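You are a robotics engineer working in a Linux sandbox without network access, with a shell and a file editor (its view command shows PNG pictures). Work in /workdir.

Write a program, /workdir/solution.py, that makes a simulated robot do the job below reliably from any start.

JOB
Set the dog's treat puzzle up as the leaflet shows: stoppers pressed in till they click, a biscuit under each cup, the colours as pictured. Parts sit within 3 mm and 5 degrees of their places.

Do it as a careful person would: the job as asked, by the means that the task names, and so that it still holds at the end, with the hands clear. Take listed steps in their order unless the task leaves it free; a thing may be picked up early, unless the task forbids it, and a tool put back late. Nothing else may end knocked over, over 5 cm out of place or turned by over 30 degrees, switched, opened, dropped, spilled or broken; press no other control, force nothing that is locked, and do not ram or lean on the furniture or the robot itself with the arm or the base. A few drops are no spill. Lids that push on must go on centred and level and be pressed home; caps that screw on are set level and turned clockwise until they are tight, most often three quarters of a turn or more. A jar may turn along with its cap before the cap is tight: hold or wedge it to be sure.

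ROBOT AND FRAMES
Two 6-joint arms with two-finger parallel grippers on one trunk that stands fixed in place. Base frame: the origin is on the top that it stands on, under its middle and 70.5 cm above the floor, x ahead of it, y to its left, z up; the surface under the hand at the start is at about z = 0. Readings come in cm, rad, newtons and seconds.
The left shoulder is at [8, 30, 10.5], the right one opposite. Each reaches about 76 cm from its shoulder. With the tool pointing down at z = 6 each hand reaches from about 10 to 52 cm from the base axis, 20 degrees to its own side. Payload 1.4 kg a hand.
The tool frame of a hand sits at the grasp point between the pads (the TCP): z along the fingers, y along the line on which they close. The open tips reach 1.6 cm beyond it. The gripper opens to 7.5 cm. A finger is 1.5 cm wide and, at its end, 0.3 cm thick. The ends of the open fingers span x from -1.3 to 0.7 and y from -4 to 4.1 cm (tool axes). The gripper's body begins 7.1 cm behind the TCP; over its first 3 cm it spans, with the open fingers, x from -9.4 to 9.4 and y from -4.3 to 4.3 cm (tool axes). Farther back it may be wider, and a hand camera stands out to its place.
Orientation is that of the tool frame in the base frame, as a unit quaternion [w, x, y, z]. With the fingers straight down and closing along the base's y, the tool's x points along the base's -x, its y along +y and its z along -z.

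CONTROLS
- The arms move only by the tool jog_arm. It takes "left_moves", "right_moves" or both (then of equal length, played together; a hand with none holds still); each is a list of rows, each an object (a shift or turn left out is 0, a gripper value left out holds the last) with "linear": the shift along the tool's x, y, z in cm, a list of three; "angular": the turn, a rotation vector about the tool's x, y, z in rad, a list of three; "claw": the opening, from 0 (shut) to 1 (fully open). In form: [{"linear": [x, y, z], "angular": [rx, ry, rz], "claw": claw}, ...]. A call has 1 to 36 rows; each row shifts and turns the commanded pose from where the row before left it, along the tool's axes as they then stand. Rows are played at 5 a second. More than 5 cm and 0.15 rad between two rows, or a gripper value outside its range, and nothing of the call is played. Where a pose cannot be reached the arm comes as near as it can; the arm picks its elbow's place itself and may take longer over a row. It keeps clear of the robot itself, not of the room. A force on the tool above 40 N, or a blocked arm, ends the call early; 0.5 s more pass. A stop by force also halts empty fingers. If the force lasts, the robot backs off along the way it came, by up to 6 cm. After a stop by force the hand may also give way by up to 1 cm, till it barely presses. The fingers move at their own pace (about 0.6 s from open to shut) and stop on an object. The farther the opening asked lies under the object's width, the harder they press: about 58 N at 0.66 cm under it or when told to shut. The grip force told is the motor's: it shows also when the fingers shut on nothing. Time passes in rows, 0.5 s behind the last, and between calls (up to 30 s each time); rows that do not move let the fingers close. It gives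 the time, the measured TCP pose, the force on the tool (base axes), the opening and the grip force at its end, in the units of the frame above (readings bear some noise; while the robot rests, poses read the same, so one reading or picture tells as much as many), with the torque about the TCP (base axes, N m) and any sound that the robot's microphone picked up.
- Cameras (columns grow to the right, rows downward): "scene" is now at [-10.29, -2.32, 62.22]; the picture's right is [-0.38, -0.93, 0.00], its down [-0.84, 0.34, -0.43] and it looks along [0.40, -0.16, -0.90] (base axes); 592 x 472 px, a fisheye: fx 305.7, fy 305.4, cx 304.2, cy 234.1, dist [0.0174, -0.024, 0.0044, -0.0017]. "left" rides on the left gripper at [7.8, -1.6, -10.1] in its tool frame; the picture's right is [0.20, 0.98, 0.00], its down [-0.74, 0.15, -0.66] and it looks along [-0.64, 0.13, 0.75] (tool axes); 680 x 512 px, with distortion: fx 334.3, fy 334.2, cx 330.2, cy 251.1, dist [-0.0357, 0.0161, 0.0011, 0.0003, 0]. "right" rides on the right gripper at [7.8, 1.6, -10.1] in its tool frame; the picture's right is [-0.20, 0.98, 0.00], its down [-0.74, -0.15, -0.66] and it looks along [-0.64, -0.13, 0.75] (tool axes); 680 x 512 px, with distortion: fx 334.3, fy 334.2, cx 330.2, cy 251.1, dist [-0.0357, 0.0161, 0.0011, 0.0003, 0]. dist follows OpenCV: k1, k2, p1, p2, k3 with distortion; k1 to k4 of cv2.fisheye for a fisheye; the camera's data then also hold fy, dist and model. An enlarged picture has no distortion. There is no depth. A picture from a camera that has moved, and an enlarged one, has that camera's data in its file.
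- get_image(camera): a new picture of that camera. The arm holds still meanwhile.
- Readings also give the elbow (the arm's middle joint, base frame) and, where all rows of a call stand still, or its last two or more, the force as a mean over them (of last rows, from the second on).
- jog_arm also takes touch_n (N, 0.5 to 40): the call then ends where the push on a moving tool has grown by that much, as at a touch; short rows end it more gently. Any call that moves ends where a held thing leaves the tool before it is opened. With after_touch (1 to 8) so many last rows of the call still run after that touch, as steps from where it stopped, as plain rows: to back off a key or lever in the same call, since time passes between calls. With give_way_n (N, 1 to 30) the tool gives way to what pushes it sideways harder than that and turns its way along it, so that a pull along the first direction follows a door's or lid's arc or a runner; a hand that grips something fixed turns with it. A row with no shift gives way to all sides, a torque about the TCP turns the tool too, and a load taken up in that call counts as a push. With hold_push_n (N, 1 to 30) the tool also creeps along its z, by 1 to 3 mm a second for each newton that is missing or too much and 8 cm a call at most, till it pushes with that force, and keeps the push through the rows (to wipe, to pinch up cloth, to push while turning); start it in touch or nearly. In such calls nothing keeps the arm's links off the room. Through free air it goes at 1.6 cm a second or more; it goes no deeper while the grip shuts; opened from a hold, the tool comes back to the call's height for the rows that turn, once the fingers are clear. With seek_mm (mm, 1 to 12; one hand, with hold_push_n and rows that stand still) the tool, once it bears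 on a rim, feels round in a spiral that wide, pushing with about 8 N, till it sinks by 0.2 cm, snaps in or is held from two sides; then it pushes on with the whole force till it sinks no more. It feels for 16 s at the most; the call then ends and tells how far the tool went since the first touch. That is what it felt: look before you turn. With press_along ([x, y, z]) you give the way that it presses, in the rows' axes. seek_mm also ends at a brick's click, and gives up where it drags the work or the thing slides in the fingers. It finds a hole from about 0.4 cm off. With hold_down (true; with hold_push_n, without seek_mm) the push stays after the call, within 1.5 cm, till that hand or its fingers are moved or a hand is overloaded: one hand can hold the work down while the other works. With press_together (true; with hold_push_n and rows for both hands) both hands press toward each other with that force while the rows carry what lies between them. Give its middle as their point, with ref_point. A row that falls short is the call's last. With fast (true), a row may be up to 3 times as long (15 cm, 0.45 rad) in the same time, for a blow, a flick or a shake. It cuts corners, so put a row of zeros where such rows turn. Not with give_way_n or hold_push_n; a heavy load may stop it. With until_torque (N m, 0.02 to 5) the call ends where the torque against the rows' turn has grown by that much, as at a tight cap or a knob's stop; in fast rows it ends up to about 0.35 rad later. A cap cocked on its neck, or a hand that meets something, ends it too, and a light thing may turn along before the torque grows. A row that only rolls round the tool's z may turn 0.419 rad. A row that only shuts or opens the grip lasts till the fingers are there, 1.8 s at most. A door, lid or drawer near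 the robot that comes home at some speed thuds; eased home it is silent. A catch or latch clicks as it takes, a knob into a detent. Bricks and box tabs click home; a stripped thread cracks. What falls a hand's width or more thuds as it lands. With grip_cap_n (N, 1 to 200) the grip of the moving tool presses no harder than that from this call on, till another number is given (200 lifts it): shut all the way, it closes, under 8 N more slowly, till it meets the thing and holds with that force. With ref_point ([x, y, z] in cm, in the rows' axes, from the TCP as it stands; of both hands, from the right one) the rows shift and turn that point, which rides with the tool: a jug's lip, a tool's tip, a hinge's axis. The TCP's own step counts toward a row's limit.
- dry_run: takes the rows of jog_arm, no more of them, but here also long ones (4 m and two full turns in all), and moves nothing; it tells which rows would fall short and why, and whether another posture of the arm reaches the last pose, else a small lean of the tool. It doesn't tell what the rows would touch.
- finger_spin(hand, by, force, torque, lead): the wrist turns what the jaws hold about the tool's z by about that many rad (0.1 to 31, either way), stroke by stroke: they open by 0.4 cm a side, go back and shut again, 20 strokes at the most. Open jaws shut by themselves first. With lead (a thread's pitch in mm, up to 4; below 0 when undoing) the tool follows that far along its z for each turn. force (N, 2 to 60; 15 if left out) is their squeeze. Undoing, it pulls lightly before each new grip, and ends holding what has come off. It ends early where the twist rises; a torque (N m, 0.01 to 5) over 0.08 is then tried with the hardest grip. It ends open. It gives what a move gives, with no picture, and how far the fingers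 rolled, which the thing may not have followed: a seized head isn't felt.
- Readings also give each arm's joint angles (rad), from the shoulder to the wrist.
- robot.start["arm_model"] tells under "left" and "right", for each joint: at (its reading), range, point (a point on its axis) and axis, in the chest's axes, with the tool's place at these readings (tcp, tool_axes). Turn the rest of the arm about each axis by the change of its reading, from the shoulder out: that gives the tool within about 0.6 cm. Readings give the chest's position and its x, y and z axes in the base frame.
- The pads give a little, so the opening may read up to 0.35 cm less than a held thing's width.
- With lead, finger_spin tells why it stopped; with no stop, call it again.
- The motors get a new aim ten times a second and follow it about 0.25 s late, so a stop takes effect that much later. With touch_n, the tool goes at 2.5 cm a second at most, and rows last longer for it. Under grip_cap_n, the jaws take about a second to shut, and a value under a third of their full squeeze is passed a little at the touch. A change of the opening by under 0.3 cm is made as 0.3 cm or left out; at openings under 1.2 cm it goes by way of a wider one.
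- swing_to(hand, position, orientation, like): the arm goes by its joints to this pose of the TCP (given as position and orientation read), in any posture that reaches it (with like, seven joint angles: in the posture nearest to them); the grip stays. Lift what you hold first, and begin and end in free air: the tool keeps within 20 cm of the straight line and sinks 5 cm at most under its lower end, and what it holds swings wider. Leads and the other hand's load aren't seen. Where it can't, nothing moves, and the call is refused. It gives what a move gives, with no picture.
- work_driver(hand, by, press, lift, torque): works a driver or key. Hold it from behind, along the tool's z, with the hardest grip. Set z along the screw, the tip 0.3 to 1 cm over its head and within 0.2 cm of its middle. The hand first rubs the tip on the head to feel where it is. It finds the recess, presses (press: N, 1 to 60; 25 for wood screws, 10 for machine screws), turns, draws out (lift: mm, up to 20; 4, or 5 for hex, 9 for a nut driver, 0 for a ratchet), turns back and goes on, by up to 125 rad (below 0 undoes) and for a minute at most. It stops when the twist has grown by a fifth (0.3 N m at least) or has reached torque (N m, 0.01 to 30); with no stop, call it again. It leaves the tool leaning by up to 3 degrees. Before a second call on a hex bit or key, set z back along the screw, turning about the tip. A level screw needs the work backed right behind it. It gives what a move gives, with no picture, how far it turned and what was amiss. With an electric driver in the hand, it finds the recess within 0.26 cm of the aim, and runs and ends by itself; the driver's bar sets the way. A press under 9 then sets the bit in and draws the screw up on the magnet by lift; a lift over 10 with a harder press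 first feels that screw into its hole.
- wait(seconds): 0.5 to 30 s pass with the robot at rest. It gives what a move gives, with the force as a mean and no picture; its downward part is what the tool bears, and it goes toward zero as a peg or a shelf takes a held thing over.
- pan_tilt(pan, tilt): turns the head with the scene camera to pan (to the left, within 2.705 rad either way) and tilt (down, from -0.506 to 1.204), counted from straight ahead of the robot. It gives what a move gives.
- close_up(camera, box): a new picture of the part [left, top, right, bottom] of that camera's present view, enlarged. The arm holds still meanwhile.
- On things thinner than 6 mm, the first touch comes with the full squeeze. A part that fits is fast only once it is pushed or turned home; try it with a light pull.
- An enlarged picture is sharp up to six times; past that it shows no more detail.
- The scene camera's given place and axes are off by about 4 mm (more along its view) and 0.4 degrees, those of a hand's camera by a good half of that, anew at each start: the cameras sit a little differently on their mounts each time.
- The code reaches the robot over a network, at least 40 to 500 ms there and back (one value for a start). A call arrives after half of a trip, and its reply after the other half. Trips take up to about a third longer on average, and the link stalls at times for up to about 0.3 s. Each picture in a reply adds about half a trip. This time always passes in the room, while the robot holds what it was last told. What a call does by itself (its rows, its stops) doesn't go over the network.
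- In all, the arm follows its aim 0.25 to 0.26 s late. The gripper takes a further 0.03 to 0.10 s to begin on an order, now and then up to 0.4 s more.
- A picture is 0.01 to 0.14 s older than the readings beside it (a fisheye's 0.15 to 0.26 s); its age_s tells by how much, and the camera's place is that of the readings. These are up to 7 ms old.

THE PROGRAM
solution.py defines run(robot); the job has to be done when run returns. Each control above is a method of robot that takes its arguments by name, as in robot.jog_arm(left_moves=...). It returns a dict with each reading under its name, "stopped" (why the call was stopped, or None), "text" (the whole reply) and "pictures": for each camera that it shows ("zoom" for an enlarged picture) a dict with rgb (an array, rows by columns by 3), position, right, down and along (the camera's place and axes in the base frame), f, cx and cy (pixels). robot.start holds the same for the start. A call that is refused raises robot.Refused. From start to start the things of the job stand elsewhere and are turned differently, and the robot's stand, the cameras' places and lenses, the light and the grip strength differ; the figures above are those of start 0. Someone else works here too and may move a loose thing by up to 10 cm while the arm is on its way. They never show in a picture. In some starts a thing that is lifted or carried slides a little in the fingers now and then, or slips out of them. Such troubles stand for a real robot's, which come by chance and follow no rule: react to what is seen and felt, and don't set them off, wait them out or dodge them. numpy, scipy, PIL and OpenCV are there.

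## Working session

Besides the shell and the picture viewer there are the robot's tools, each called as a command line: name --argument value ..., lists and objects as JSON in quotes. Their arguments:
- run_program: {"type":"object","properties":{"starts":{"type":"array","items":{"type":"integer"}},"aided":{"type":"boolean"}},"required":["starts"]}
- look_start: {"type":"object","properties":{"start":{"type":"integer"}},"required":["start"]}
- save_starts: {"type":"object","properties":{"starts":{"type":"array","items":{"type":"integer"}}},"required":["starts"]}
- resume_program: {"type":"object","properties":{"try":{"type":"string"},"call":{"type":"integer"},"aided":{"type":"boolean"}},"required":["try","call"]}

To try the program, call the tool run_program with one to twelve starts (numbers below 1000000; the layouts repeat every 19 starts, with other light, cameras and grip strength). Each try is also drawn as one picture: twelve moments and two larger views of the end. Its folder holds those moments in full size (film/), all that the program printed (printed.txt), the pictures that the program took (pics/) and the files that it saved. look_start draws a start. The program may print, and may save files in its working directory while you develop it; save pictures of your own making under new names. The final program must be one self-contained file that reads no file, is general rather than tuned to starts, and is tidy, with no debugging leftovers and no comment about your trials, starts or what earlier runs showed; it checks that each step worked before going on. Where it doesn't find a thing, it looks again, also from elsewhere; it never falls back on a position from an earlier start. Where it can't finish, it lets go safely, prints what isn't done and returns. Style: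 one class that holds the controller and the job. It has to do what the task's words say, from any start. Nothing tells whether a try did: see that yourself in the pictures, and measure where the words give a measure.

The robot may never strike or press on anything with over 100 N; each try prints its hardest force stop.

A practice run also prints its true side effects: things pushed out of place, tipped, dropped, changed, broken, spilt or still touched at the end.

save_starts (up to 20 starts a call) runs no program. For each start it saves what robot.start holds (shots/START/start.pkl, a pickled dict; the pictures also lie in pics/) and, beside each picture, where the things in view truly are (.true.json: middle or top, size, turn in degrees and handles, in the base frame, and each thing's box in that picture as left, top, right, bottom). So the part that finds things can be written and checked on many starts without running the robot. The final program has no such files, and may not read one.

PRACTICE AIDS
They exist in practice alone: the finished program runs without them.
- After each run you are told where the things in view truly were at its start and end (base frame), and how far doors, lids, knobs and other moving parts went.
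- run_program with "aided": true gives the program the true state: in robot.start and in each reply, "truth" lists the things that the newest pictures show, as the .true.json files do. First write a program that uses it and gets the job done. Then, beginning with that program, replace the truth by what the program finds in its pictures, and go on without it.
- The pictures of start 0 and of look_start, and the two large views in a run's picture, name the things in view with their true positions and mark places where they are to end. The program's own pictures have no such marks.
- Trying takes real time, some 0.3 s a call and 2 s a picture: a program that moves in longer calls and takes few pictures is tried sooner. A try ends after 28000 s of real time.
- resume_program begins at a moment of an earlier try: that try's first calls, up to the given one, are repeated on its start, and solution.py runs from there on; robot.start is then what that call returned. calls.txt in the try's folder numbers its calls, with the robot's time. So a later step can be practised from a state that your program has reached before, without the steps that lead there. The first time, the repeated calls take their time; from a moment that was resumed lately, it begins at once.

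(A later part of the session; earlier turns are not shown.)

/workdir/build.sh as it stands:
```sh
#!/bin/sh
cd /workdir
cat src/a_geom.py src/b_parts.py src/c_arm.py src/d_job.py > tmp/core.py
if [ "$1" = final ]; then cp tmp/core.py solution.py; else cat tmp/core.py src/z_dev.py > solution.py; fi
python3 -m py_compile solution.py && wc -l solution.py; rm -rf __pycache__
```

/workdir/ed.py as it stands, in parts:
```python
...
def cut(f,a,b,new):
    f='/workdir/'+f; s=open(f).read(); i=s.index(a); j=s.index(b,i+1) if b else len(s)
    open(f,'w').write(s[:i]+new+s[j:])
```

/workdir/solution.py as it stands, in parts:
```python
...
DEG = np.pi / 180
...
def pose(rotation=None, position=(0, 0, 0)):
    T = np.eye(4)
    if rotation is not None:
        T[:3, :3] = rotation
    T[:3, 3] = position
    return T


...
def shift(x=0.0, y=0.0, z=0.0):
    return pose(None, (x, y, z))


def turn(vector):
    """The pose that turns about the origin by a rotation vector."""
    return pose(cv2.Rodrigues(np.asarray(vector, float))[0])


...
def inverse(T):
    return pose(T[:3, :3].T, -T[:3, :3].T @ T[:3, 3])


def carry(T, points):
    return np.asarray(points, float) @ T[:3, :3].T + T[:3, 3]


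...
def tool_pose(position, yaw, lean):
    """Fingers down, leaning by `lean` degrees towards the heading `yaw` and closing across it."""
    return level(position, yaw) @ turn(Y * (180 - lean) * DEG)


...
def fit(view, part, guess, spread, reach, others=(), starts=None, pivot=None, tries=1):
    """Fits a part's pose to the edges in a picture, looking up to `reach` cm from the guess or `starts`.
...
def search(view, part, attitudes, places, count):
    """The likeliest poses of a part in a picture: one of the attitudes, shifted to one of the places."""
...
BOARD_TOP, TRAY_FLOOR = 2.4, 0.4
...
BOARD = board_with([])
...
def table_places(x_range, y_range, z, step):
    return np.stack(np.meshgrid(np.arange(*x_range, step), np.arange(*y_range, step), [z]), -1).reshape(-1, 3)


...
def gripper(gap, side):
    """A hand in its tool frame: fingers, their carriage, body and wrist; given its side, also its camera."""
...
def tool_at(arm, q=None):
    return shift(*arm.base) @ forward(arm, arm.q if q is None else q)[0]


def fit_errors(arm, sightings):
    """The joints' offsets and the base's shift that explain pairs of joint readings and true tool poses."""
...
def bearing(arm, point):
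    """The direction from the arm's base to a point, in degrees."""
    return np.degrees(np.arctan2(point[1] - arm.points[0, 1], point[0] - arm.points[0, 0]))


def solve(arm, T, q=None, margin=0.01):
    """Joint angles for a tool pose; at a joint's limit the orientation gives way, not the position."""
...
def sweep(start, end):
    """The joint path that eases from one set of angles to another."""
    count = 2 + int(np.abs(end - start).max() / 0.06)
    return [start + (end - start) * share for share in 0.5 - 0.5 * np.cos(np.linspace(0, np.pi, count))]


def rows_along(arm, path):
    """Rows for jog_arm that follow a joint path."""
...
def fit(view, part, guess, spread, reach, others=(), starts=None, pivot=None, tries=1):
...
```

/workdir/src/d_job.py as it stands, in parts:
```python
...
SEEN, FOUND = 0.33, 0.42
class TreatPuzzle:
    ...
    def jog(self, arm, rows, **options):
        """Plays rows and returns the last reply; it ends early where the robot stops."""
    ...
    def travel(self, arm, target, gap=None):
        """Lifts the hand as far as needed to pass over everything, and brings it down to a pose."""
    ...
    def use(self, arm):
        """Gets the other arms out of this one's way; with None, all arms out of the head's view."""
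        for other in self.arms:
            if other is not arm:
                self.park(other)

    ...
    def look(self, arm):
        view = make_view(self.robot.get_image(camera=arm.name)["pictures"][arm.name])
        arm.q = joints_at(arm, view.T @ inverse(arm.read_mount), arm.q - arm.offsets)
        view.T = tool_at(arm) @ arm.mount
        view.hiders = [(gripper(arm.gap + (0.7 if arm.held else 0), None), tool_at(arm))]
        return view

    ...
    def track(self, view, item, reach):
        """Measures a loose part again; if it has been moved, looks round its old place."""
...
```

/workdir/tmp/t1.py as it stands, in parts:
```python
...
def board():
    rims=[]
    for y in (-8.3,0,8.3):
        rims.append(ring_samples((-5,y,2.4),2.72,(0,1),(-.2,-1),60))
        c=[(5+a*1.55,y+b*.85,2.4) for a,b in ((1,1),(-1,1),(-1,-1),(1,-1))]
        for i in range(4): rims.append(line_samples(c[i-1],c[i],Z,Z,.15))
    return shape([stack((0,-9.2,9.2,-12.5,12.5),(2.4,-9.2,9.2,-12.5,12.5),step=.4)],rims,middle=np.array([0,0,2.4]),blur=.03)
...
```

```bash
cd /workdir && cat src/b_parts.py src/c_arm.py
```

```text
# ---------------------------------------------------------------- the puzzle's parts
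# The board's x axis points from its wells to its mortises. A part's origin is the middle of its underside,
# but a bottle's lies between its pins.

WOOD, WHITE = (205, 165, 105), (225, 224, 220)
BOARD_TOP, TRAY_FLOOR = 2.4, 0.4
COLUMNS = (8.3, 0.0, -8.3)
MORTISES = [shift(5, y, 0.9) for y in COLUMNS]
CRADLES = [shift(5, y, 13.15) for y in (4.15, -4.15)]
WELLS = [shift(-5, y, 1.9) for y in COLUMNS]
MOUTH = shift(z=1.19)
PAD = np.array([-0.3, 0, 0.9])


def upright_solids():
    solids = [[(1.5, -2, 2, -0.8, 0.8), (11.85, -2, 2, -0.8, 0.8)],
              [(0, -1.37, 1.37, -0.67, 0.67), (0.13, -1.5, 1.5, -0.8, 0.8), (1.5, -1.5, 1.5, -0.8, 0.8)]]
    prong = (11.85, 0.47, 2), (13.4, 0.47, 2), (13.8, 0.685, 2), (14.2, 0.9, 1.6)
    solids += [[(z, side * inner, side * outer, -0.8, 0.8) for z, inner, outer in prong] for side in (-1, 1)]
    return [stack(*layers) for layers in solids]


def pin_solids(side):
    collar, pin = lathe((0.8, 1.9), (0.8, 3.08), (0.66, 3.22)), lathe((0.4, 3.22), (0.4, 3.86), (0.26, 4))
    return [moved(turn(X * side * 90 * DEG), solid) for solid in (collar, pin)]


def board_rims():
    corners = np.array([(1.55, 0.85), (-1.55, 0.85), (-1.55, -0.85), (1.55, -0.85)])
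    for y in COLUMNS:
        yield rim((-5, y, BOARD_TOP), 2.72)
        for a, b in zip(corners, np.roll(corners, 1, axis=0)):
            inward = np.r_[-0.2 * unit(a + b), -1]
            yield line_samples(np.r_[a + (5, y), BOARD_TOP], np.r_[b + (5, y), BOARD_TOP], Z, inward, 0.15)


def board_with(items):
    """The board with these parts in their seats, as one shape."""
    slab = stack((0, -9.2, 9.2, -12.5, 12.5), (BOARD_TOP, -9.2, 9.2, -12.5, 12.5), step=0.4)
    solids = [slab] + [moved(item.seat, solid) for item in items for solid in item.kind.solids]
    colours = [(235, 195, 130)] + [colour for item in items for colour in item.kind.colours]
    return shape(solids, colours, board_rims(), name="board", grain=0.5)


def grasps(*kinds):
    """Ways to hold a part, from (turn about it, height of the pads, its width there, dislike)."""
    return [SimpleNamespace(T=tool_pose(Z * height, yaw, lean) @ shift(*-PAD), width=width,
                            cost=dislike + ((lean - 22) / 12) ** 2)
            for yaw, height, width, dislike in kinds for lean in (15, 22, 29, 36, 43)]


def part(name, solids, colours, rims=(), **facts):
    """A loose part. `period` is the turn after which it looks the same, `force` the grip on it,
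    `entry` the height above its seat at which it can first touch and `play` its tolerance there."""
    return shape(solids, colours, rims, name=name, grain=0.3, **facts)


def cup(name, colour):
    solids = [lathe((2.5, 0), (2.61, 0.11), (2.61, 0.8), (2.0, 3.4), (1.2, 3.9)),
              lathe((1.2, 3.9), (1.2, 5.5), (1.0, 5.7))]
    return part(name, solids, [colour] * 2, period=15, grasps=grasps((0, 5.0, 2.4, 0)),
                printed=0.65 * np.array(colour), force=18, entry=0.5, play=0.1, hover=3.5)


BOARD = board_with([])
LEAFLET = shape([stack((0, 0, 19, -21, 21), (26.4, 14.5, 14.6, -21, 21), step=0.8)], [(185, 183, 175)],
                name="leaflet", grain=0.8)
PAGE = np.array([unit((14.5, 0, 26.4)), Y, (0, 0, 0)])
PICTURED_WELLS = np.array([(2.2, y, 4.05) for y in (-12.2, -15.3, -18.3)])
UPRIGHT = part("upright", upright_solids(), [WOOD] * 4, period=180, grasps=grasps((0, 9.5, 1.6, 0), (90, 10.5, 4.0, 6)),
               force=55, entry=1.5, play=0.1, hover=3.5)
BOTTLE = part("bottle", [lathe((1.92, -6.66), (2.1, -6.48), (2.1, 1.84)), *pin_solids(1), *pin_solids(-1)],
              [(205, 122, 52)] + [WHITE] * 4, [rim(Z * 1.84, 1.74)], period=180,
              grasps=grasps((90, 0.65, 4.2, 0), (60, 0.85, 4.2, 0), (120, 0.85, 4.2, 0), (0, 1.8, 4.2, 3)),
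              force=25, entry=2.75, play=0.12, hover=5.0)
STOPPER = part("stopper", [lathe((2.16, 0.65), (2.16, 1.76), (1.96, 1.96)), lathe((1.58, 0), (1.7, 0.18), (1.7, 0.65))],
               [WHITE] * 2, [rim(Z * 1.96, 0.7)], period=15, grasps=grasps((0, 1.6, 4.3, 0)),
               force=50, entry=0.65, play=0.1, hover=2.8)
BISCUIT = part("biscuit", [lathe((1.2, 0), (1.45, 0.25), (1.45, 1.55), (1.2, 1.8))], [(135, 88, 58)], period=15,
               grasps=grasps((0, 1.45, 2.9, 0)), force=6, entry=0.5, play=0.12, hover=2.5)
CUPS = [cup("red cup", (180, 60, 50)), cup("yellow cup", (215, 185, 70)), cup("blue cup", (60, 100, 165))]
KIT = [UPRIGHT] * 3 + [BOTTLE] * 2 + [STOPPER] * 2 + [BISCUIT] * 3 + CUPS


def table_places(x_range, y_range, z, step):
    return np.stack(np.meshgrid(np.arange(*x_range, step), np.arange(*y_range, step), [z]), -1).reshape(-1, 3)


# ---------------------------------------------------------------- the arms
# Joint angles `q` are the true ones: the readings plus the `offsets` that calibration finds.
# It also finds `base`, the shift from the arm's own frame to the one that the head's camera sees.

def gripper(gap, side):
    """A hand in its tool frame: fingers, their carriage, body and wrist; given its side, also its camera."""
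    solids = []
    for finger in (-1, 1):
        tip, knee, root = [(z, x, 0.58, finger * gap / 2, finger * (gap / 2 + thickness))
                           for z, x, thickness in ((1.51, -0.62, 0.28), (-0.85, -2.47, 0.65), (-5.5, -6.87, 2.6))]
        solids += [stack(tip, knee, step=0.1), stack(knee, root)]
    half = max(4.5, gap / 2 + 3)
    blocks = [(-5.5, -9, -9.6, 0.65, -half, half), (-9, -15, -7.3, -1.5, -2.9, 2.9), (-15, -22, -9, 1, -4, 4)]
    if side:
        blocks.append((-9.3, -12.7, 6.9, 10.3, -1.7 * side - 1.5, -1.7 * side + 1.5))
    solids += [stack((z0, *outline), (z1, *outline), step=0.5) for z0, z1, *outline in blocks]
    return shape(solids, blur=0.25)


def make_arm(start, name):
    model = start["arm_model"][name]
    chest = from_axes(start["chest axes"], start["chest position"])
    moving = np.linalg.norm(model["axis"], axis=1) > 0.5
    axes = unit(np.array(model["axis"])[moving]) @ chest[:3, :3].T
    points = carry(chest, np.array(model["point"])[moving])
    at = np.array(model["at"])[moving]
    arm = SimpleNamespace(name=name, side=1 if name == "left" else -1, moving=moving, axes=axes, points=points, at=at,
                          limits=np.array(model["range"])[moving].T, offsets=np.zeros(6), base=np.zeros(3), q=at,
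                          home=chest @ from_axes(model["tool_axes"], model["tcp"]), held=None, parked=False)
    arm.read_mount = arm.mount = inverse(read_tool(start, name)) @ make_view(start["pictures"][name]).T
    return arm


def read_tool(reply, name):
    rotation = Rotation.from_quat(np.roll(reply[name + "_orientation"], -1))
    return pose(rotation.as_matrix(), reply[name + "_position"])


def forward(arm, q):
    """The tool's pose at these joint angles, and its Jacobian."""
    T, axes, points = np.eye(4), np.zeros((6, 3)), np.zeros((6, 3))
    for i, change in enumerate(q - arm.at):
        axes[i], points[i] = T[:3, :3] @ arm.axes[i], carry(T, arm.points[i])
        rotation = cv2.Rodrigues(arm.axes[i] * change)[0]
        T = T @ pose(rotation, arm.points[i] - rotation @ arm.points[i])
    T = T @ arm.home
    return T, np.hstack([np.cross(axes, T[:3, 3] - points), axes]).T


def joints_at(arm, read, joints):
    """The true joint angles for a read tool pose, which is more exact than the read `joints`."""
    for _ in range(2):
        now, jacobian = forward(arm, joints)
        joints = joints + np.linalg.lstsq(jacobian, difference(now, read), rcond=1e-4)[0]
    return joints + arm.offsets


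def tool_at(arm, q=None):
    return shift(*arm.base) @ forward(arm, arm.q if q is None else q)[0]


def fit_errors(arm, sightings):
    """The joints' offsets and the base's shift that explain pairs of joint readings and true tool poses."""
    def misfit(errors):
        tools = [shift(*errors[6:]) @ forward(arm, joints + errors[:6] * DEG)[0] for joints, _ in sightings]
        gaps = [difference(tool, true) / np.repeat([0.12, 0.3 * DEG], 3) for tool, (_, true) in zip(tools, sightings)]
        return np.r_[np.ravel(gaps), errors / (1.5, 1.5, 2, 3, 3, 3, 2, 2, 2)]

    errors = least_squares(misfit, np.zeros(9)).x
    return errors[:6] * DEG, errors[6:]


def bearing(arm, point):
    """The direction from the arm's base to a point, in degrees."""
    return np.degrees(np.arctan2(point[1] - arm.points[0, 1], point[0] - arm.points[0, 0]))


def solve(arm, T, q=None, margin=0.01):
    """Joint angles for a tool pose; at a joint's limit the orientation gives way, not the position."""
    if q is None:
        swing = (bearing(arm, T[:3, 3]) - bearing(arm, arm.home[:3, 3])) * DEG * arm.axes[0, 2]
        q = np.r_[arm.at[0] + swing, arm.at[1:]]
    low, high = arm.limits + arm.offsets + [[margin], [-margin]]
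    weights = np.array([1, 1, 1, 5, 5, 5])
    for _ in range(30):
        now, jacobian = forward(arm, q)
        error, jacobian = difference(shift(*arm.base) @ now, T) * weights, jacobian * weights[:, None]
        for _ in range(2):
            step = np.linalg.solve(jacobian.T @ jacobian + 0.05 * np.eye(6), jacobian.T @ error)
            jacobian = jacobian * ~((q <= low) & (step < 0) | (q >= high) & (step > 0))
        q = np.clip(q + step / max(1, np.abs(step).max() / 0.5), low, high)
        if np.abs(step).max() < 2e-5:
            break
    return q


def reaches(arm, T, q):
    tool = tool_at(arm, q)
    return distance(tool, T) < 0.1 and angle(tool, T) < 0.5


def steps_between(A, B, length, degrees):
    count = int(np.ceil(max(distance(A, B) / length, angle(A, B) / degrees, 1e-6)))
    return [between(A, B, (i + 1) / count) for i in range(count)]


def glide(arm, q, T, pace=2.0):
    """The joint path that takes the tool from q straight to T."""
    path = [q]
    for waypoint in steps_between(tool_at(arm, q), T, pace, 4.5):
        path.append(solve(arm, waypoint, path[-1]))
    return path


def sweep(start, end):
    """The joint path that eases from one set of angles to another."""
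    count = 2 + int(np.abs(end - start).max() / 0.06)
    return [start + (end - start) * share for share in 0.5 - 0.5 * np.cos(np.linspace(0, np.pi, count))]


def rows_along(arm, path):
    """Rows for jog_arm that follow a joint path."""
    poses = [tool_at(arm, path[0] - arm.offsets)]
    for q in path[1:]:
        poses += steps_between(poses[-1], tool_at(arm, q - arm.offsets), 4.5, 8)
    steps = [inverse(a) @ b for a, b in zip(poses, poses[1:])]
    return [{"linear": step[:3, 3].tolist(), "angular": rotvec(step).tolist()} for step in steps]


def post(x, y, radius, height):
    return shape([lathe((radius, 0), (radius, height))]), shift(x, y)


ROBOT = [post(6, 30, 5.5, 25), post(6, -30, 5.5, 25), post(3, 0, 4.5, 50)]
```

```bash
cd /workdir && sed -n 1,330p src/d_job.py
```

```text
# ---------------------------------------------------------------- the job

SEEN, FOUND = 0.33, 0.42


class TreatPuzzle:
    """Moves the arms, keeps track of the parts and builds the puzzle.

    A step that goes wrong raises RuntimeError; `fit_in` then looks again and repeats it.
    """

    def __init__(self, robot):
        self.robot = robot
        self.arms = [make_arm(robot.start, name) for name in ("left", "right")]
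        self.head_mount = np.eye(4)
        self.board = self.leaflet = None
        self.loose, self.placed = [], []
        self.note(robot.start)

    # ------------------------------------------------------------ what stands where

    def things(self, *without):
        """Everything known that stands, as (shape, pose)."""
        items = [self.board, self.leaflet, *self.loose, *self.placed]
        return [(item.kind, self.pose_of(item)) for item in items if item and all(item is not w for w in without)]

    def pose_of(self, item):
        return self.board.T @ item.seat if hasattr(item, "seat") else item.T

    def forget(self, item):
        self.loose = [other for other in self.loose if other is not item]
        self.placed = [other for other in self.placed if other is not item]

    def missing(self):
        kinds = list(KIT)
        for item in self.loose + self.placed + [arm.held for arm in self.arms if arm.held]:
            del kinds[next(i for i, kind in enumerate(kinds) if kind is item.kind)]
        return kinds

    def room(self, arm, tool, hand):
        """The free distance round a hand and what it holds, and the height of their lowest point."""
        bodies = [(hand, tool)] + ([(arm.held.kind, tool @ arm.held.grip)] if arm.held else [])
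        lowest = min(carry(T, body.points)[:, 2].min() for body, T in bodies)
        return clearance(bodies, self.things() + ROBOT), lowest

    # ------------------------------------------------------------ moving

    def note(self, reply):
        for arm in self.arms:
            joints = np.array(reply[arm.name + "_joint angles"])[arm.moving]
            arm.q = joints_at(arm, read_tool(reply, arm.name), joints)
            arm.gap = reply[arm.name + "_finger_gap"]

    def jog(self, arm, rows, **options):
        """Plays rows and returns the last reply; it ends early where the robot stops."""
        arm.parked = False
        for first in range(0, len(rows), 36):
            reply = self.robot.jog_arm(**{arm.name + "_moves": rows[first:first + 36]}, **options)
            self.note(reply)
            if reply["stopped"] or "out of reach" in reply["text"]:
                break
        return reply

    def move(self, arm, target, tolerance=0.3, pace=1.5, **options):
        """Moves the tool straight to a pose and tells whether nothing stopped it."""
        for _ in range(3):
            path = glide(arm, arm.q, target, pace)
            if self.jog(arm, rows_along(arm, path), **options)["stopped"]:
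                return False
            if distance(tool_at(arm), tool_at(arm, path[-1])) < tolerance:
                break
        return True

    def travel(self, arm, target, gap=None):
        """Lifts the hand as far as needed to pass over everything, and brings it down to a pose."""
        goal = solve(arm, target)
        floor = 17 if self.missing() else 2.5
        hand = gripper(max(arm.gap, gap or 0), arm.side)
        best = None
        for height in range(6, 36, 3):
            up, down = (glide(arm, q, shift(z=max(0, height - tool_at(arm, q)[2, 3])) @ tool_at(arm, q))
                        for q in (arm.q, goal))
            across = sweep(up[-1], down[-1])
            rooms = np.array([self.room(arm, tool_at(arm, q), hand) for q in across[::2] + across[-1:]])
            spare = min(rooms[:, 0].min() - 1.8, rooms[:, 1].min() - floor)
            if best is None or spare > best[0] + 0.1:
                best = spare, up + across + down[::-1]
            if spare >= 0:
                break
        rows = rows_along(arm, best[1])
        if gap is not None:
            rows[len(rows) // 2]["claw"] = min(gap / 7.5, 1.0)
        if self.jog(arm, rows)["stopped"] or distance(tool_at(arm), tool_at(arm, goal)) > 3:
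            raise RuntimeError(f"the {arm.name} arm was stopped on its way")

    def set_gap(self, arm, gap, **options):
        self.jog(arm, [{"claw": min(gap / 7.5, 1.0)}, {}, {}], **options)

    def press(self, arm, force, **options):
        down = (-Z @ tool_at(arm)[:3, :3]).tolist()
        return self.jog(arm, [{}] * 12, hold_push_n=force, press_along=down, **options)

    def rise(self, arm):
        """Lifts a hand straight up from among the things."""
        tool = tool_at(arm)
        if tool[2, 3] < 21:
            self.move(arm, shift(z=22 - tool[2, 3]) @ tool, tolerance=2)

    def park(self, arm):
        if not arm.parked:
            yaw = 70 * arm.side
            self.travel(arm, tool_pose(carry(level(arm.points[0] * [1, 1, 0], yaw), (23, 0, 22)), yaw, 24))
            arm.parked = True

    def use(self, arm):
        """Gets the other arms out of this one's way; with None, all arms out of the head's view."""
        for other in self.arms:
            if other is not arm:
                self.park(other)

    # ------------------------------------------------------------ seeing

    def look(self, arm):
        view = make_view(self.robot.get_image(camera=arm.name)["pictures"][arm.name])
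        arm.q = joints_at(arm, view.T @ inverse(arm.read_mount), arm.q - arm.offsets)
        view.T = tool_at(arm) @ arm.mount
        view.hiders = [(gripper(arm.gap + (0.7 if arm.held else 0), None), tool_at(arm))]
        return view

    def overview(self, point, width):
        """An enlarged picture from the head of the stretch of table round a point."""
        self.use(None)
        camera = make_view(self.robot.start["pictures"]["scene"])
        sight = np.asarray(point) - camera.T[:3, 3]
        down = np.arctan2(-sight[2], np.hypot(sight[0], sight[1]))
        self.note(self.robot.pan_tilt(pan=float(np.arctan2(sight[1], sight[0])), tilt=float(min(down, 1.2))))
        half = camera.f[0] * np.arctan(width / 2 / np.linalg.norm(sight))
        box = np.r_[np.maximum(camera.centre - half, 0), np.minimum(camera.centre + half, camera.size)]
        view = make_view(self.robot.close_up(camera="scene", box=box.astype(int).tolist())["pictures"]["zoom"])
        view.T = view.T @ self.head_mount
        return view

    def look_at(self, arm, point):
        """Takes a picture of a point on the table from as near as is safe."""
        self.use(arm)
        for height in (13, 17, 21, 25):
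            target = tool_pose(point, bearing(arm, point), 18) @ shift(z=-height)
            room, lowest = self.room(arm, tool_at(arm, solve(arm, target)), gripper(7.5, arm.side))
            if room > 2.5 and lowest > 17:
                break
        self.travel(arm, target, None if arm.held else 7.5)
        return self.look(arm)

    @staticmethod
    def shows(view, kind, result, others):
        """Whether a fit leaves no doubt that it has found a thing of this kind."""
        return result.share > FOUND and result.sight > 0.4 and colour_match(view, kind, result.T, others) > 0.5

    def detect(self, view, kind, attitudes, places, count, others, spread):
        """Up to `count` poses at which the picture clearly shows a thing of this kind."""
        guesses = [T for T in search(view, kind, attitudes, places, count + 4) if clearance([(kind, T)], others, 0) > -1]
        fits = [fit(view, kind, T, spread, 2.5 * kind.grain, others, tries=3) for T in guesses]
        poses = []
        for result in sorted(fits, key=lambda result: -result.share):
            free = clearance([(kind, result.T)], others + [(kind, T) for T in poses], 0) > -0.6
            apart = all(distance(T @ shift(*kind.middle), result.T @ shift(*kind.middle)) > 2.7 for T in poses)
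            if free and apart and self.shows(view, kind, result, others):
                poses.append(result.T)
        return poses[:count]

    def spot(self, view, kind, count, x_range=(10, 48), y_range=(-66, 50)):
        foot = kind.points[:, 2].min()
        attitudes = [level((0, 0, -foot), yaw) for yaw in (range(-90, 90, 10) if kind.period == 180 else [0])]
        places = table_places(x_range, y_range, TRAY_FLOOR, 1.3 * kind.grain)
        spread = 1, 1, 0.25, 0.4, 0.4, 10 if kind.period == 180 else 0.1
        return self.detect(view, kind, attitudes, places, count, self.things(), spread)

    def find_large(self, kind, points, width, yaws, spread):
        """Yields the sightings of the board or the leaflet that the head gets, looking at each point."""
        places = table_places((10, 60), (-45, 45), 0, 1.3 * kind.grain)
        for point in points:
            view = self.overview(point, width)
            for T in self.detect(view, kind, [level((0, 0, 0), yaw) for yaw in yaws], places, 1, [], spread):
                yield view, T

    def find_board(self):
        """Finds the board, which lies flat on the table and so also shows how the head's camera is off."""
        points = [(28, -8, 0), (28, 12, 0), (28, -28, 0)]
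        for view, T in self.find_large(board_with(self.placed), points, 50, range(-45, 46, 3), (2, 2, 1, 0.4, 0.4, 5)):
            self.board = SimpleNamespace(kind=BOARD, T=level((*T[:2, 3], 0), heading(T)))
            self.head_mount = self.head_mount @ inverse(view.T) @ self.board.T @ inverse(T) @ view.T
            return
        raise RuntimeError("the board is nowhere to be seen")

    def read_leaflet(self):
        """The cups in the order of the wells, as the leaflet's view from above has them."""
        points = [(50, 15, 10), (50, -10, 10), (45, 30, 10), (50, 5, 5)]
        for view, T in self.find_large(LEAFLET, points, 62, range(-30, 31, 3), (2, 2, 0.3, 0.3, 0.3, 5)):
            self.leaflet = SimpleNamespace(kind=LEAFLET, T=T)
            disc, slips = (table_places((-size, size), (-size, size), 0, 0.25) @ PAGE for size in (0.6, 2.0))
            points = slips[:, None, None] + PICTURED_WELLS[:, None] + disc
            colours = np.median(sample(view.smooth, project(view, carry(T, points))), axis=2)
            matches = [(resemblance(colours, [cup.printed for cup in order]).min(1).max(), order)
                       for order in permutations(CUPS)]
            (match, order), (second, _) = sorted(matches, key=lambda match: -match[0])[:2]
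            if match > max(0.2, 1.5 * second):
                return order
        raise RuntimeError("the leaflet cannot be read")

    def collect(self, view):
        for kind in {kind.name: kind for kind in self.missing()}.values():
            count = sum(other is kind for other in self.missing())
            self.loose += [SimpleNamespace(kind=kind, T=T) for T in self.spot(view, kind, count)]

    def scan(self):
        """Finds the loose parts anew, as far as the head can see them."""
        self.loose = []
        for point in (29, 22, 2), (29, -42, 5), (29, -10, 2):
            if self.missing():
                self.collect(self.overview(point, 46))

    def hunt(self):
        """Looks for the missing parts with the hands' cameras, from one place after another."""
        left, right = self.arms
        for arm, x, y in (right, 30, -44), (right, 28, -56), (right, 30, -30), (left, 29, 24), (left, 30, 8):
            if self.missing():
                self.collect(self.look_at(arm, np.array([x, y, 0.0])))

    def calibrate(self, arm):
        """Finds the camera's place from the fingers, and the arm's errors from three views of the board."""
        self.use(arm)
        sightings = []
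        for aside, roll, lean, height in (-4, 0, 16, 12), (10, 30, 35, 18), (6, 40, 5, 9):
            point = carry(self.board.T, (0, aside * arm.side, BOARD_TOP))
            target = tool_pose(point, bearing(arm, point) + roll * arm.side, lean) @ shift(z=-height)
            if sightings:
                self.jog(arm, rows_along(arm, sweep(arm.q, solve(arm, target))))
            else:
                self.travel(arm, target)
            view, tool = self.look(arm), tool_at(arm)
            wrist, starts = inverse(self.board.T) @ tool @ shift(z=-12), None
            if not sightings:
                bare = SimpleNamespace(**{**vars(view), "hiders": []})
                fingers = fit(bare, gripper(arm.gap, None), tool, (0.2, 0.2, 0.2, 0.1, 0.1, 0.1), 0.7, pivot=np.eye(4))
                arm.mount = inverse(fingers.T) @ view.T
                view.T = tool @ arm.mount
                starts = [self.board.T @ wrist @ turn((np.array(step) - 1) * 3.5 * DEG) @ inverse(wrist)
                          for step in np.ndindex(3, 3, 3)]
            result = fit(view, BOARD, self.board.T, (1, 1, 1, 4, 4, 4), 1.2, starts=starts, pivot=wrist,
                         tries=1 if starts else 6)
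            if result.share < FOUND:
                raise RuntimeError("the board is not where it was")
            joints = arm.q - arm.offsets
            sightings.append((joints, self.board.T @ inverse(result.T) @ tool))
            arm.offsets, arm.base = fit_errors(arm, sightings)
            arm.q = joints + arm.offsets

    def track(self, view, item, reach):
        """Measures a loose part again; if it has been moved, looks round its old place."""
        kind, others = item.kind, self.things(item)
        spread = 1, 1, 0.25, 0.7, 0.7, 6 if kind.period == 180 else 0.1
        result = fit(view, kind, item.T, spread, reach, others, tries=5)
        if self.shows(view, kind, result, others):
            item.T = result.T
            return
        self.forget(item)
        x, y = item.T[:2, 3]
        found = self.spot(view, kind, 1, (x - 12, x + 12), (y - 12, y + 12))
        if not found:
            raise RuntimeError(f"the {kind.name} is not where it was")
        item.T = found[0]
        self.loose.append(item)

    def measure_held(self, arm, view, reach):
        item, tool, others = arm.held, tool_at(arm), self.things()
        result = fit(view, item.kind, tool @ item.taken, (0.6, 0.08, 0.6, 1, 8, 0.7), reach, others,
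                     starts=[tool @ item.grip, tool @ item.taken], pivot=inverse(item.taken), tries=5)
        if result.share < SEEN:
            raise RuntimeError(f"the {item.kind.name} is not seen in the fingers")
        item.grip = inverse(tool) @ result.T
        return result.T

    def measure_seat(self, view, kind, seat, hiders, reach):
        """Where a seat is now, from the board and the parts that it holds."""
        uprights = [item for item in self.placed if item.kind is UPRIGHT]
        others, model = self.things(self.board, *uprights) + hiders, board_with(uprights)
        result = fit(view, model, self.board.T, (0.5, 0.5, 0.3, 0.3, 0.3, 1.5), reach, others, tries=3)
        if kind is not STOPPER:
            if result.share < FOUND:
                raise RuntimeError("the board is not where it was")
            self.board.T = result.T
            return result.T @ seat
        bottle = min((item for item in self.placed if item.kind is BOTTLE), key=lambda item: distance(item.seat, seat))
        others = self.things(bottle) + hiders
        result = fit(view, BOTTLE, result.T @ bottle.seat, (0.2, 0.3, 0.2, 0.7, 4, 1), reach, others, pivot=np.eye(4), tries=3)
        if result.share < SEEN:
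            raise RuntimeError("the bottle is not where it was")
        return result.T @ inverse(bottle.seat) @ seat

    # ------------------------------------------------------------ planning

    def best_turn(self, arm, kind, T, grip, hand, lift, obstacles):
        """The cost and the turn, of those that leave a part at T as it is, that suit the arm best."""
        options = []
        for yaw in range(0, 360, kind.period):
            twist = turn(Z * yaw * DEG)
            tool = T @ twist @ grip
            if abs(wrap(heading(tool) + 180 - bearing(arm, tool[:3, 3]))) < 115:
                q = solve(arm, tool, margin=0.07)
                raised = shift(z=lift) @ tool
                if reaches(arm, tool, q) and reaches(arm, raised, solve(arm, raised, q, margin=0.04)):
                    cost = ((q[4] - np.pi / 2) / 0.6) ** 2 + q[5] ** 2
                    if kind is STOPPER and lift > 2:
                        cost += 6 * (tool[:3, 1] @ self.board.T[:3, 1]) ** 2
                    options.append((cost, twist))
        best = np.inf, None
        for cost, twist in sorted(options, key=lambda option: option[0]):
            if cost < best[0]:
                tool = T @ twist @ grip
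                room = clearance([(hand, tool)], obstacles + ROBOT, 1.5)
                if room > 0.1 and carry(tool, hand.points)[:, 2].min() > 0.3:
                    best = min(best, (cost + 5 * (1.5 - room) ** 2, twist), key=lambda option: option[0])
        return best

    def plan(self, item, seat):
        """The arm and the grasp with which a part can both be taken and be put in its seat."""
        kind, others, best = item.kind, self.things(item), (np.inf, None, None)
        for arm in sorted(self.arms, key=lambda arm: abs(arm.points[0, 1] - item.T[1, 3])):
```

```bash
cd /workdir && sed -n 330,800p src/d_job.py; cat src/z_dev.py
```

```text
        for arm in sorted(self.arms, key=lambda arm: abs(arm.points[0, 1] - item.T[1, 3])):
            for grasp in sorted(kind.grasps, key=lambda grasp: grasp.cost):
                cost = grasp.cost
                for T, spare, lift in (self.board.T @ seat, 0.8, kind.hover), (item.T, 2, 1):
                    if cost < best[0]:
                        hand = gripper(grasp.width + spare, arm.side)
                        more, twist = self.best_turn(arm, kind, T, grasp.T, hand, lift, others)
                        cost += more
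                if cost < best[0]:
                    best = cost, arm, SimpleNamespace(T=twist @ grasp.T, width=grasp.width)
        if best[1] is None:
            raise RuntimeError(f"neither arm can bring the {kind.name} to its place")
        return best[1:]

    # ------------------------------------------------------------ handling

    def standoff(self, kind, T, tool):
        """The pose, drawn back along the fingers, at which their tips are well above the part."""
        top = carry(T, kind.points)[:, 2].max()
        return tool @ shift(z=-(top + 4.5 - tool[2, 3]) / max(-tool[2, 2], 0.6))

    def take(self, item, seat):
        kind = item.kind
        for _ in range(4):
            arm, grasp = self.plan(item, seat)
            self.use(arm)
            planned = item.T
            self.travel(arm, self.standoff(kind, item.T, item.T @ grasp.T), grasp.width + 2)
            self.track(self.look(arm), item, 1.2)
            if distance(planned, item.T) < 2 and angle(planned, item.T) < 12:
                break
        else:
            raise RuntimeError(f"the {kind.name} is seen at another place each time")
        self.move(arm, self.standoff(kind, item.T, item.T @ grasp.T), 0.5)
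        self.move(arm, item.T @ grasp.T @ shift(z=-1.8), 0.5, touch_n=12)
        before = item.T
        self.track(self.look(arm), item, 0.5)
        if distance(before, item.T) > 1:
            raise RuntimeError(f"the {kind.name} has moved")
        self.move(arm, item.T @ grasp.T, 0.15, touch_n=10)
        self.set_gap(arm, 0, grip_cap_n=kind.force)
        if abs(arm.gap - grasp.width) > 0.6:
            raise RuntimeError(f"the fingers missed the {kind.name}")
        self.forget(item)
        grip = inverse(tool_at(arm)) @ item.T
        item.taken = item.grip = shift(y=-carry(grip, carry(grasp.T, PAD))[1]) @ grip
        item.width, arm.held = grasp.width, item
        self.move(arm, shift(z=3) @ tool_at(arm), 1.0, pace=1.0)
        self.check_grip(arm)
        self.measure_held(arm, self.look(arm), 0.6)
        return arm

    def check_grip(self, arm):
        if arm.gap < arm.held.width - 0.8:
            name, arm.held = arm.held.kind.name, None
            raise RuntimeError(f"the {name} has slipped out of the fingers")

    def measure(self, arm, seat, reach):
        """The poses of the held part and of its seat, from one picture."""
        self.check_grip(arm)
        view = self.look(arm)
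        held = self.measure_held(arm, view, reach)
        return held, self.measure_seat(view, arm.held.kind, seat, [(arm.held.kind, held)], reach)

    def bring(self, arm, goal, height, **options):
        return self.move(arm, shift(z=height) @ goal @ inverse(arm.held.grip), **options)

    def align(self, arm, seat, height):
        """Brings the held part to `height` straight above its seat and returns the seat's pose."""
        for _ in range(7):
            held, goal = self.measure(arm, seat, 0.6)
            x, y, z = (held - goal)[:3, 3]
            if np.hypot(x, y) < arm.held.kind.play and abs(z - height) < 0.5 and angle(held, goal) < 1.5:
                break
            self.bring(arm, goal, height, tolerance=0.08)
        return goal

    def lower(self, arm, seat):
        """Lowers the held part into its seat and tells whether it has gone home."""
        def height():
            self.check_grip(arm)
            return (tool_at(arm) @ arm.held.grip - goal)[2, 3]

        kind = arm.held.kind
        goal = self.align(arm, seat, kind.entry + 0.5)
        self.bring(arm, goal, 0.1 if kind is BISCUIT else -0.2, tolerance=0.5, pace=0.4, touch_n=6)
        if kind is STOPPER:
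            self.press(arm, 28)
        elif kind is not BISCUIT and height() > 0.25:
            self.press(arm, 8, seek_mm=4)
        if height() < (0.4 if kind is BISCUIT else 0.25):
            return True
        self.bring(arm, goal, kind.entry + 1.0)
        return False

    def put(self, arm, seat):
        item, kind = arm.held, arm.held.kind
        hand = gripper(item.width + 0.8, arm.side)
        _, twist = self.best_turn(arm, kind, self.board.T @ seat, inverse(item.grip), hand, kind.hover, self.things())
        if twist is None:
            raise RuntimeError(f"the {kind.name} has turned in the fingers")
        self.use(arm)
        self.travel(arm, shift(z=kind.hover) @ self.board.T @ seat @ twist @ inverse(item.grip))
        if not any(self.lower(arm, seat @ twist) for _ in range(3)):
            raise RuntimeError(f"the {kind.name} does not go in")
        self.set_gap(arm, item.width + 0.8)
        arm.held = None
        self.move(arm, self.standoff(kind, self.board.T @ seat, tool_at(arm)), 1.5)
        self.confirm(self.look(arm), kind, seat)
        self.placed.append(SimpleNamespace(kind=kind, seat=seat))

    def confirm(self, view, kind, seat):
        goal = self.measure_seat(view, kind, seat, [(kind, self.board.T @ seat)], 0.6)
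        spread = 0.3, 0.3, 0.3, 3, 3, 3 if kind.period == 180 else 0.1
        result = fit(view, kind, goal, spread, 0.6, self.things(), pivot=np.eye(4), tries=5)
        return result.T, goal

    # ------------------------------------------------------------ the steps

    def recover(self):
        """Gets the hands clear and finds everything anew."""
        for arm in self.arms:
            if not arm.parked:
                if not arm.held:
                    self.set_gap(arm, arm.gap + 1)
                self.rise(arm)
        self.find_board()
        self.scan()
        self.hunt()

    def fit_in(self, kind, seat):
        for attempt in range(3):
            try:
                if attempt:
                    self.recover()
                arm = next((arm for arm in self.arms if arm.held), None)
                if arm is None:
                    items = [item for item in self.loose if item.kind is kind]
                    if not items:
                        raise RuntimeError(f"no {kind.name} is to be seen")
                    arm = self.take(min(items, key=lambda item: distance(item.T, self.board.T @ seat)), seat)
                return self.put(arm, seat)
            except (RuntimeError, self.robot.Refused) as setback:
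                print(f"Setback: {setback}")
        raise RuntimeError(f"the {kind.name} could not be put in its place")

    def prepare(self):
        for arm in self.arms:
            self.rise(arm)
        self.find_board()
        cups = self.read_leaflet()
        self.scan()
        for arm in self.arms:
            self.calibrate(arm)
        self.hunt()
        self.steps = [(UPRIGHT, seat) for seat in MORTISES] + [(BOTTLE, seat) for seat in CRADLES]
        self.steps += [(STOPPER, seat @ MOUTH) for seat in CRADLES] + [(BISCUIT, seat) for seat in WELLS[::-1]]
        self.steps += list(zip(cups, WELLS))[::-1]

    def undone(self):
        return [(kind, seat) for kind, seat in self.steps
                if not any(item.kind is kind and item.seat is seat for item in self.placed)]

    def build(self):
        self.prepare()
        while self.undone():
            self.fit_in(*self.undone()[0])
        self.use(None)


def run(robot):
    TreatPuzzle(robot).build()


# ======== development only
import pickle, time, traceback
from PIL import Image
np.set_printoptions(precision=2, suppress=True, linewidth=200)
LOG = open("log.txt", "w")
STATE = SimpleNamespace(calls=0, fits=[], rgb={}, t=0.0, quiet=False, pics=[], draw={})


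def log(*a):
    print(f"[{STATE.calls}]", *a, file=LOG, flush=True)


def D6(d):
    return np.r_[d[:3], np.degrees(d[3:])]


class Proxy:
    def __init__(self, robot):
        self._r, self.start, self.Refused = robot, robot.start, robot.Refused

    def __getattr__(self, name):
        def call(**kw):
            STATE.calls += 1
            r = getattr(self._r, name)(**kw)
            if r.get("pictures"):
                STATE.pics.append(STATE.calls)
            if name == "jog_arm":
                h = "left" if "left_moves" in kw else "right"
                extra = [l for l in r["text"].split("\n") if not l.startswith(("left_", "right_", "time_s", "chest", "head", "left joints", "right joints"))]
                log("jog", h, len(kw[h + "_moves"]), {k: v for k, v in kw.items() if "moves" not in k and k != "press_along"}, "t", r["time_s"], "P", r[h + "_position"], "F", r[h + "_ft_force"], "gap", r[h + "_finger_gap"], r[h + "_gripper_force"], *[e[:100 if e.startswith("stopped") else 300] for e in extra], *["KEY:" + k[:30] for k in r if not k.startswith(("left", "right", "chest", "head", "time")) and k not in ("text", "stopped", "pictures")])
            return r
        return call


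_make_view, _fit = make_view, fit


def make_view(picture):
    v = _make_view(picture)
    v.n = STATE.calls
    v.pic = {k: x for k, x in picture.items() if k != "rgb"}
    return v


def fit(view, part, guess, spread, reach, others=(), starts=None, pivot=None, tries=1):
    r = _fit(view, part, guess, spread, reach, others, starts, pivot, tries)
    views, start = [view], starts[0] if starts and len(starts) < 5 else None
    name = getattr(part, "name", "fingers")
    if not STATE.quiet:
        log("  fit", name, "share %.2f sight %.2f" % (r.share, r.sight), "col %.2f" % (colour_match(views[0], part, r.T, others) if part.colours else 0), "at", r.T[:3, 3], "yaw %.1f tilt %.1f" % (heading(r.T), tilt(r.T)), "d", D6(difference(guess if start is None else start, r.T)))
        for v in views:
            s, o, _ = visible_edges(part, r.T, v.T[:3, 3])
            k = in_sight(v, carry(r.T, s[:, :3]), others); s, o = s[k], o[k]
            STATE.draw.setdefault(v.n, []).append((project(v, carry(r.T, s[:, :3])).astype(np.float32), o, r.share))
        STATE.fits.append(dict(views=[(v.n, v.T, [(float(h.solids[2].corners[:, 1].min() * 2), T) for h, T in v.hiders]) for v in views], part=name, nsolids=len(part.solids), starts=starts, tries=tries, guess=guess, spread=spread, reach=reach, start=start, pivot=pivot, T=r.T, share=r.share,
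                               others=[(getattr(k, "name", None), T) for k, T in others]))
    return r


STATES, RESUME = {}, None
KINDS = {k.name: k for k in KIT}


class Dev(TreatPuzzle):
    def prepare(self):
        if not RESUME:
            return super().prepare()
        s = RESUME
        for arm, a in zip(self.arms, s["arms"]):
            vars(arm).update(a)
        self.note(self.first)
        self.head_mount = s["head"]
        self.board, self.leaflet = SimpleNamespace(kind=BOARD, T=s["board"]), SimpleNamespace(kind=LEAFLET, T=s["leaflet"])
        self.steps = [(KINDS[n], seat) for n, seat in s["steps"]]
        self.loose = [SimpleNamespace(kind=KINDS[n], T=T) for n, T in s["loose"]]
        self.placed = [SimpleNamespace(kind=self.steps[i][0], seat=self.steps[i][1]) for i in s["placed"]]

    def fit_in(self, kind, seat):
        start = dict(self.robot.start)
        start["pictures"] = {k: {**p, "rgb": np.zeros_like(p["rgb"])} for k, p in start["pictures"].items()}
        STATE.start = getattr(STATE, "start", start)
        STATES[STATE.calls] = dict(
            calls=STATE.calls, start=STATE.start, head=self.head_mount, board=self.board.T, leaflet=self.leaflet.T,
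            arms=[dict(offsets=a.offsets, base=a.base, mount=a.mount, parked=a.parked) for a in self.arms],
            steps=[(k.name, s) for k, s in self.steps], loose=[(i.kind.name, i.T) for i in self.loose],
            placed=[next(n for n, (k, s) in enumerate(self.steps) if k is i.kind and s is i.seat) for i in self.placed])
        log("STEP", kind.name, seat[:3, 3])
        super().fit_in(kind, seat)

    def confirm(self, view, kind, seat):
        T, goal = super().confirm(view, kind, seat)
        log("CONFIRM", kind.name, D6(difference(goal, T)))
        return T, goal

    def check_grip(self, arm):
        log("  grip", arm.gap, "height", (tool_at(arm) @ arm.held.grip)[2, 3] - self.board.T[2, 3])
        super().check_grip(arm)

    def calibrate(self, arm):
        super().calibrate(arm)
        log("calibrated", arm.name, np.degrees(arm.offsets), arm.base, (inverse(arm.read_mount) @ arm.mount)[:3, 3])

    def plan(self, item, seat):
        t = time.time()
        arm, grasp = super().plan(item, seat)
        T = item.T @ grasp.T
        log("PLAN", item.kind.name, item.T[:3, 3], arm.name, "yaw %.0f lean %.0f" % (wrap(heading(T) + 180), 180 - tilt(T)), "%.1fs" % (time.time() - t))
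        return arm, grasp

    def measure(self, arm, seat, reach):
        held, goal = super().measure(arm, seat, reach)
        log("MEASURE", arm.held.kind.name, "off", D6(difference(goal, held)), "grip", D6(difference(arm.held.taken, arm.held.grip)))
        return held, goal


_print = print


def print(*a, **k):
    _print(*a, **k)
    if "file" not in k:
        log("PRINT", *a)


def run(robot):
    t = time.time()
    try:
        proxy = Proxy(robot)
        if RESUME:
            proxy.start = RESUME["start"]
            STATE.calls = RESUME["calls"]
        job = Dev(proxy)
        job.first = robot.start
        job.build()
    except Exception:
        log(traceback.format_exc())
        print(traceback.format_exc()[-200:])
    finally:
        print("calls", STATE.calls, "real %.0f s, cpu %.0f s" % (time.time() - t, time.process_time()))
        pickle.dump((STATE.fits, STATE.draw, STATE.pics), open("fits.pkl", "wb"))
        pickle.dump(STATES, open("states.pkl", "wb"))
```

```bash
cd /workdir && cat tmp/r7.py; cat ed.py; cat lg.sh; cat resume.py; cat show.py; cat refit.py
```

```text
import sys,time; sys.path.insert(0,'/workdir')
from refit import *
rng=np.random.default_rng(1)
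S=pickle.load(open(f'shots/0/start.pkl','rb'))
class R: start=S
j=C.TreatPuzzle(R)
def locate(v,B):
    att=[C.turn(np.array(s)*4*C.DEG-4*C.DEG)@C.shift(*-B[:3,3])@B for s in np.ndindex(3,3,3)]
    x,y=B[:2,3]
    places=np.vstack([C.table_places((x-4,x+4),(y-4,y+4),z,0.65) for z in (-1.5,0,1.5)])
    g=C.search(v,C.BOARD,att,places,5)
    r=C.fit(v,C.BOARD,B,(2,2,2,4,4,4),1.2,starts=g,tries=3)
    return r
for name in '015_start1','013_start0','013_start2','014_start2':
    r=Run(name)
    for f in [f for f in r.fits if f['part']=='board' and f.get('starts') and len(f['starts'])>20]:
        v,_=r.setup(f); B=f['guess']; t=time.time(); res=locate(v,B); T0=v.T; tool=v.hiders[0][1]
        print(name,f['views'][0][0],'%.2f'%res.share,'tool err',D6(C.difference(tool,B@C.inverse(res.T)@tool)),'%.1fs'%(time.time()-t),end=' ')
        for k in range(6):
            a=C.unit(rng.normal(size=3))*7*C.DEG; E=C.shift(*rng.normal(size=3)*[1.2,1.2,.7])@C.turn_about(tool[:3,3],a)@B@C.inverse(res.T)
            v.T=E@T0; v.hiders=[(v.hiders[0][0],E@tool)]
            print('%.2f'%locate(v,B).share,end=' ')
        print()
def sub(f,*pairs):
    f='/workdir/'+f; s=open(f).read()
    for a,b in pairs:
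        assert a in s,(f,a)
        s=s.replace(a,b)
    open(f,'w').write(s)
def cut(f,a,b,new):
    f='/workdir/'+f; s=open(f).read(); i=s.index(a); j=s.index(b,i+1) if b else len(s)
    open(f,'w').write(s[:i]+new+s[j:])
#!/bin/bash
# lg.sh run from to [pattern] : part of a log
f=$(ls -d /workdir/runs/$1* | tail -1)/log.txt
awk -v a=$2 -v b=$3 'match($0,/^\[[0-9]+\]/){n=substr($0,2,RLENGTH-2)+0; if(n>=a&&n<=b)print}' $f | grep -E "${4:-.}" | sed 's/ *\]/]/g; s/\[ */[/g; s/  */ /g' | cut -c1-${W:-210}
"""resume.py RUN CALL : builds solution.py with the state of that moment"""
import sys,glob,pickle,zlib,base64,os
run=sorted(glob.glob(f'/workdir/runs/{sys.argv[1]}*'))[-1]
S=pickle.load(open(run+'/states.pkl','rb'))
if len(sys.argv)<3: print({k:len(s['placed']) for k,s in S.items()}); sys.exit()
os.system('/workdir/build.sh')
b=base64.b64encode(zlib.compress(pickle.dumps(S[int(sys.argv[2])]))).decode()
open('/workdir/solution.py','a').write(f'\nimport zlib,base64\nRESUME=pickle.loads(zlib.decompress(base64.b64decode("{b}")))\n')
print(os.path.basename(run))
"""show.py run cols size n1 n2 ...  : pictures with the fits drawn in"""
import sys,glob,pickle,numpy as np,cv2
from PIL import Image
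from view import montage
run=sorted(glob.glob(f'/workdir/runs/{sys.argv[1]}*'))[-1]
fits,draw,pics=pickle.load(open(run+'/fits.pkl','rb'))
files=dict(zip(pics,sorted((f for f in glob.glob(run+'/pics/*.png') if '/000_' not in f),key=lambda f:int(f.split('/')[-1].split('_')[0]))))
ims=[];ns=[]
args=sys.argv[4:] or sorted(draw)
for a in args:
    n=int(str(a).split(':')[0]); box=[int(x) for x in str(a).split(':')[1].split(',')] if ':' in str(a) else None
    k=files[n]
    im=np.array(Image.open(k).convert('RGB')); sc=1; x0=y0=0
    if box: x0,y0,x1,y1=box; sc=int(sys.argv[3])/(x1-x0); im=cv2.resize(im[y0:y1,x0:x1],None,fx=sc,fy=sc,interpolation=cv2.INTER_CUBIC)
    for px,o,s in draw.get(n,[]):
        if s<float(__import__('os').environ.get('MIN',0)): continue
        for u,kk in zip((px-[x0,y0]+.5)*sc-.5,o):
            if abs(u).max()<3000: cv2.circle(im,(int(round(u[0]*16)),int(round(u[1]*16))),11,((0,255,0) if s>.42 else (255,0,255)) if kk else (0,90,255),-1,cv2.LINE_AA,4)
    ims.append(im);ns.append(n)
montage(ims,int(sys.argv[2]),'/workdir/tmp/a.png',int(sys.argv[3]),ns)
"""Offline access to the fits of a run."""
import sys,glob,pickle,json,numpy as np
from PIL import Image
sys.path.insert(0,'/workdir/tmp')
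import core as C
np.set_printoptions(precision=2, suppress=True, linewidth=200)
KINDS={k.name:k for k in C.KIT+[C.BOARD,C.LEAFLET]}
def D6(d): return np.r_[d[:3],np.degrees(d[3:])]
class Run:
    def __init__(s,name):
        s.dir=sorted(glob.glob(f'/workdir/runs/{name}*'))[-1]
        s.fits,s.draw,s.pics=pickle.load(open(s.dir+'/fits.pkl','rb'))[:3]
        s.files=dict(zip(s.pics,sorted((f for f in glob.glob(s.dir+'/pics/*.png') if '/000_' not in f),key=lambda f:int(f.split('/')[-1].split('_')[0]))))
    def view(s,n,T=None):
        f=s.files[n]; p=json.load(open(f[:-4]+'.json')); p['rgb']=np.array(Image.open(f).convert('RGB'))
        v=C.make_view(p); v.side=1 if 'left' in f else -1; v.rgb=p['rgb']
        if T is not None: v.T=T
        return v
    def at(s,n,part=None):
        return [f for f in s.fits if f['views'][0][0]==n and (part is None or f['part']==part)]
    def setup(s,f,widen=0):
        n,T,h=f['views'][0]; v=s.view(n,T)
        v.hiders=[(C.gripper(abs(g)+widen,None),Tt) for g,Tt in h]
        return v,[(KINDS[k],T) for k,T in f['others'] if k in KINDS]
```

```bash
cd /workdir && cat > tmp/e1.py <<'EOF'
import sys; sys.path.insert(0,'/workdir')
from ed import *
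cut('src/d_job.py','    def calibrate(self, arm):','    def track(self',
'''    def sight_board(self, arm, view, first):
        """Where a hand's picture has the board; at first the arm's errors may put it far from its place."""
        T = self.board.T
        if first:
            attitudes = [turn((np.array(step) - 1) * 4 * DEG) @ pose(T[:3, :3]) for step in np.ndindex(3, 3, 3)]
            places = T[:3, 3] + np.vstack([table_places((-4, 4), (-4, 4), z, 0.65) for z in (-1.5, 0, 1.5)])
            result = fit(view, BOARD, T, (2, 2, 2, 4, 4, 4), 1.2, starts=search(view, BOARD, attitudes, places, 5), tries=3)
        else:
            wrist = inverse(T) @ tool_at(arm) @ shift(z=-12)
            result = fit(view, BOARD, T, (1, 1, 1, 4, 4, 4), 1.2, pivot=wrist, tries=6)
        if result.share < FOUND:
            if first:
                raise RuntimeError("the board is not where it was")
            return self.sight_board(arm, view, True)
        return result.T

    def calibrate(self, arm):
        """Finds the camera's place from the fingers, and the arm's errors from three views of the board."""
        self.use(arm)
        sightings = []
        for aside, roll, lean, height in (-4, 0, 16, 12), (10, 30, 35, 18), (6, 40, 5, 9):
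            point = carry(self.board.T, (0, aside * arm.side, BOARD_TOP))
            target = tool_pose(point, bearing(arm, point) + roll * arm.side, lean) @ shift(z=-height)
            if sightings:
                self.jog(arm, rows_along(arm, sweep(arm.q, solve(arm, target))))
            else:
                self.travel(arm, target)
            view, tool = self.look(arm), tool_at(arm)
            if not sightings:
                bare = SimpleNamespace(**{**vars(view), "hiders": []})
                fingers = fit(bare, gripper(arm.gap, None), tool, (0.2, 0.2, 0.2, 0.1, 0.1, 0.1), 0.7, pivot=np.eye(4))
                arm.mount = inverse(fingers.T) @ view.T
                view.T = tool @ arm.mount
            joints = arm.q - arm.offsets
            sightings.append((joints, self.board.T @ inverse(self.sight_board(arm, view, not sightings)) @ tool))
            arm.offsets, arm.base = fit_errors(arm, sightings)
            arm.q = joints + arm.offsets

''')
EOF
python3 tmp/e1.py && ./build.sh && wc -l solution.py
```

```text
1379 solution.py
1379 solution.py
```

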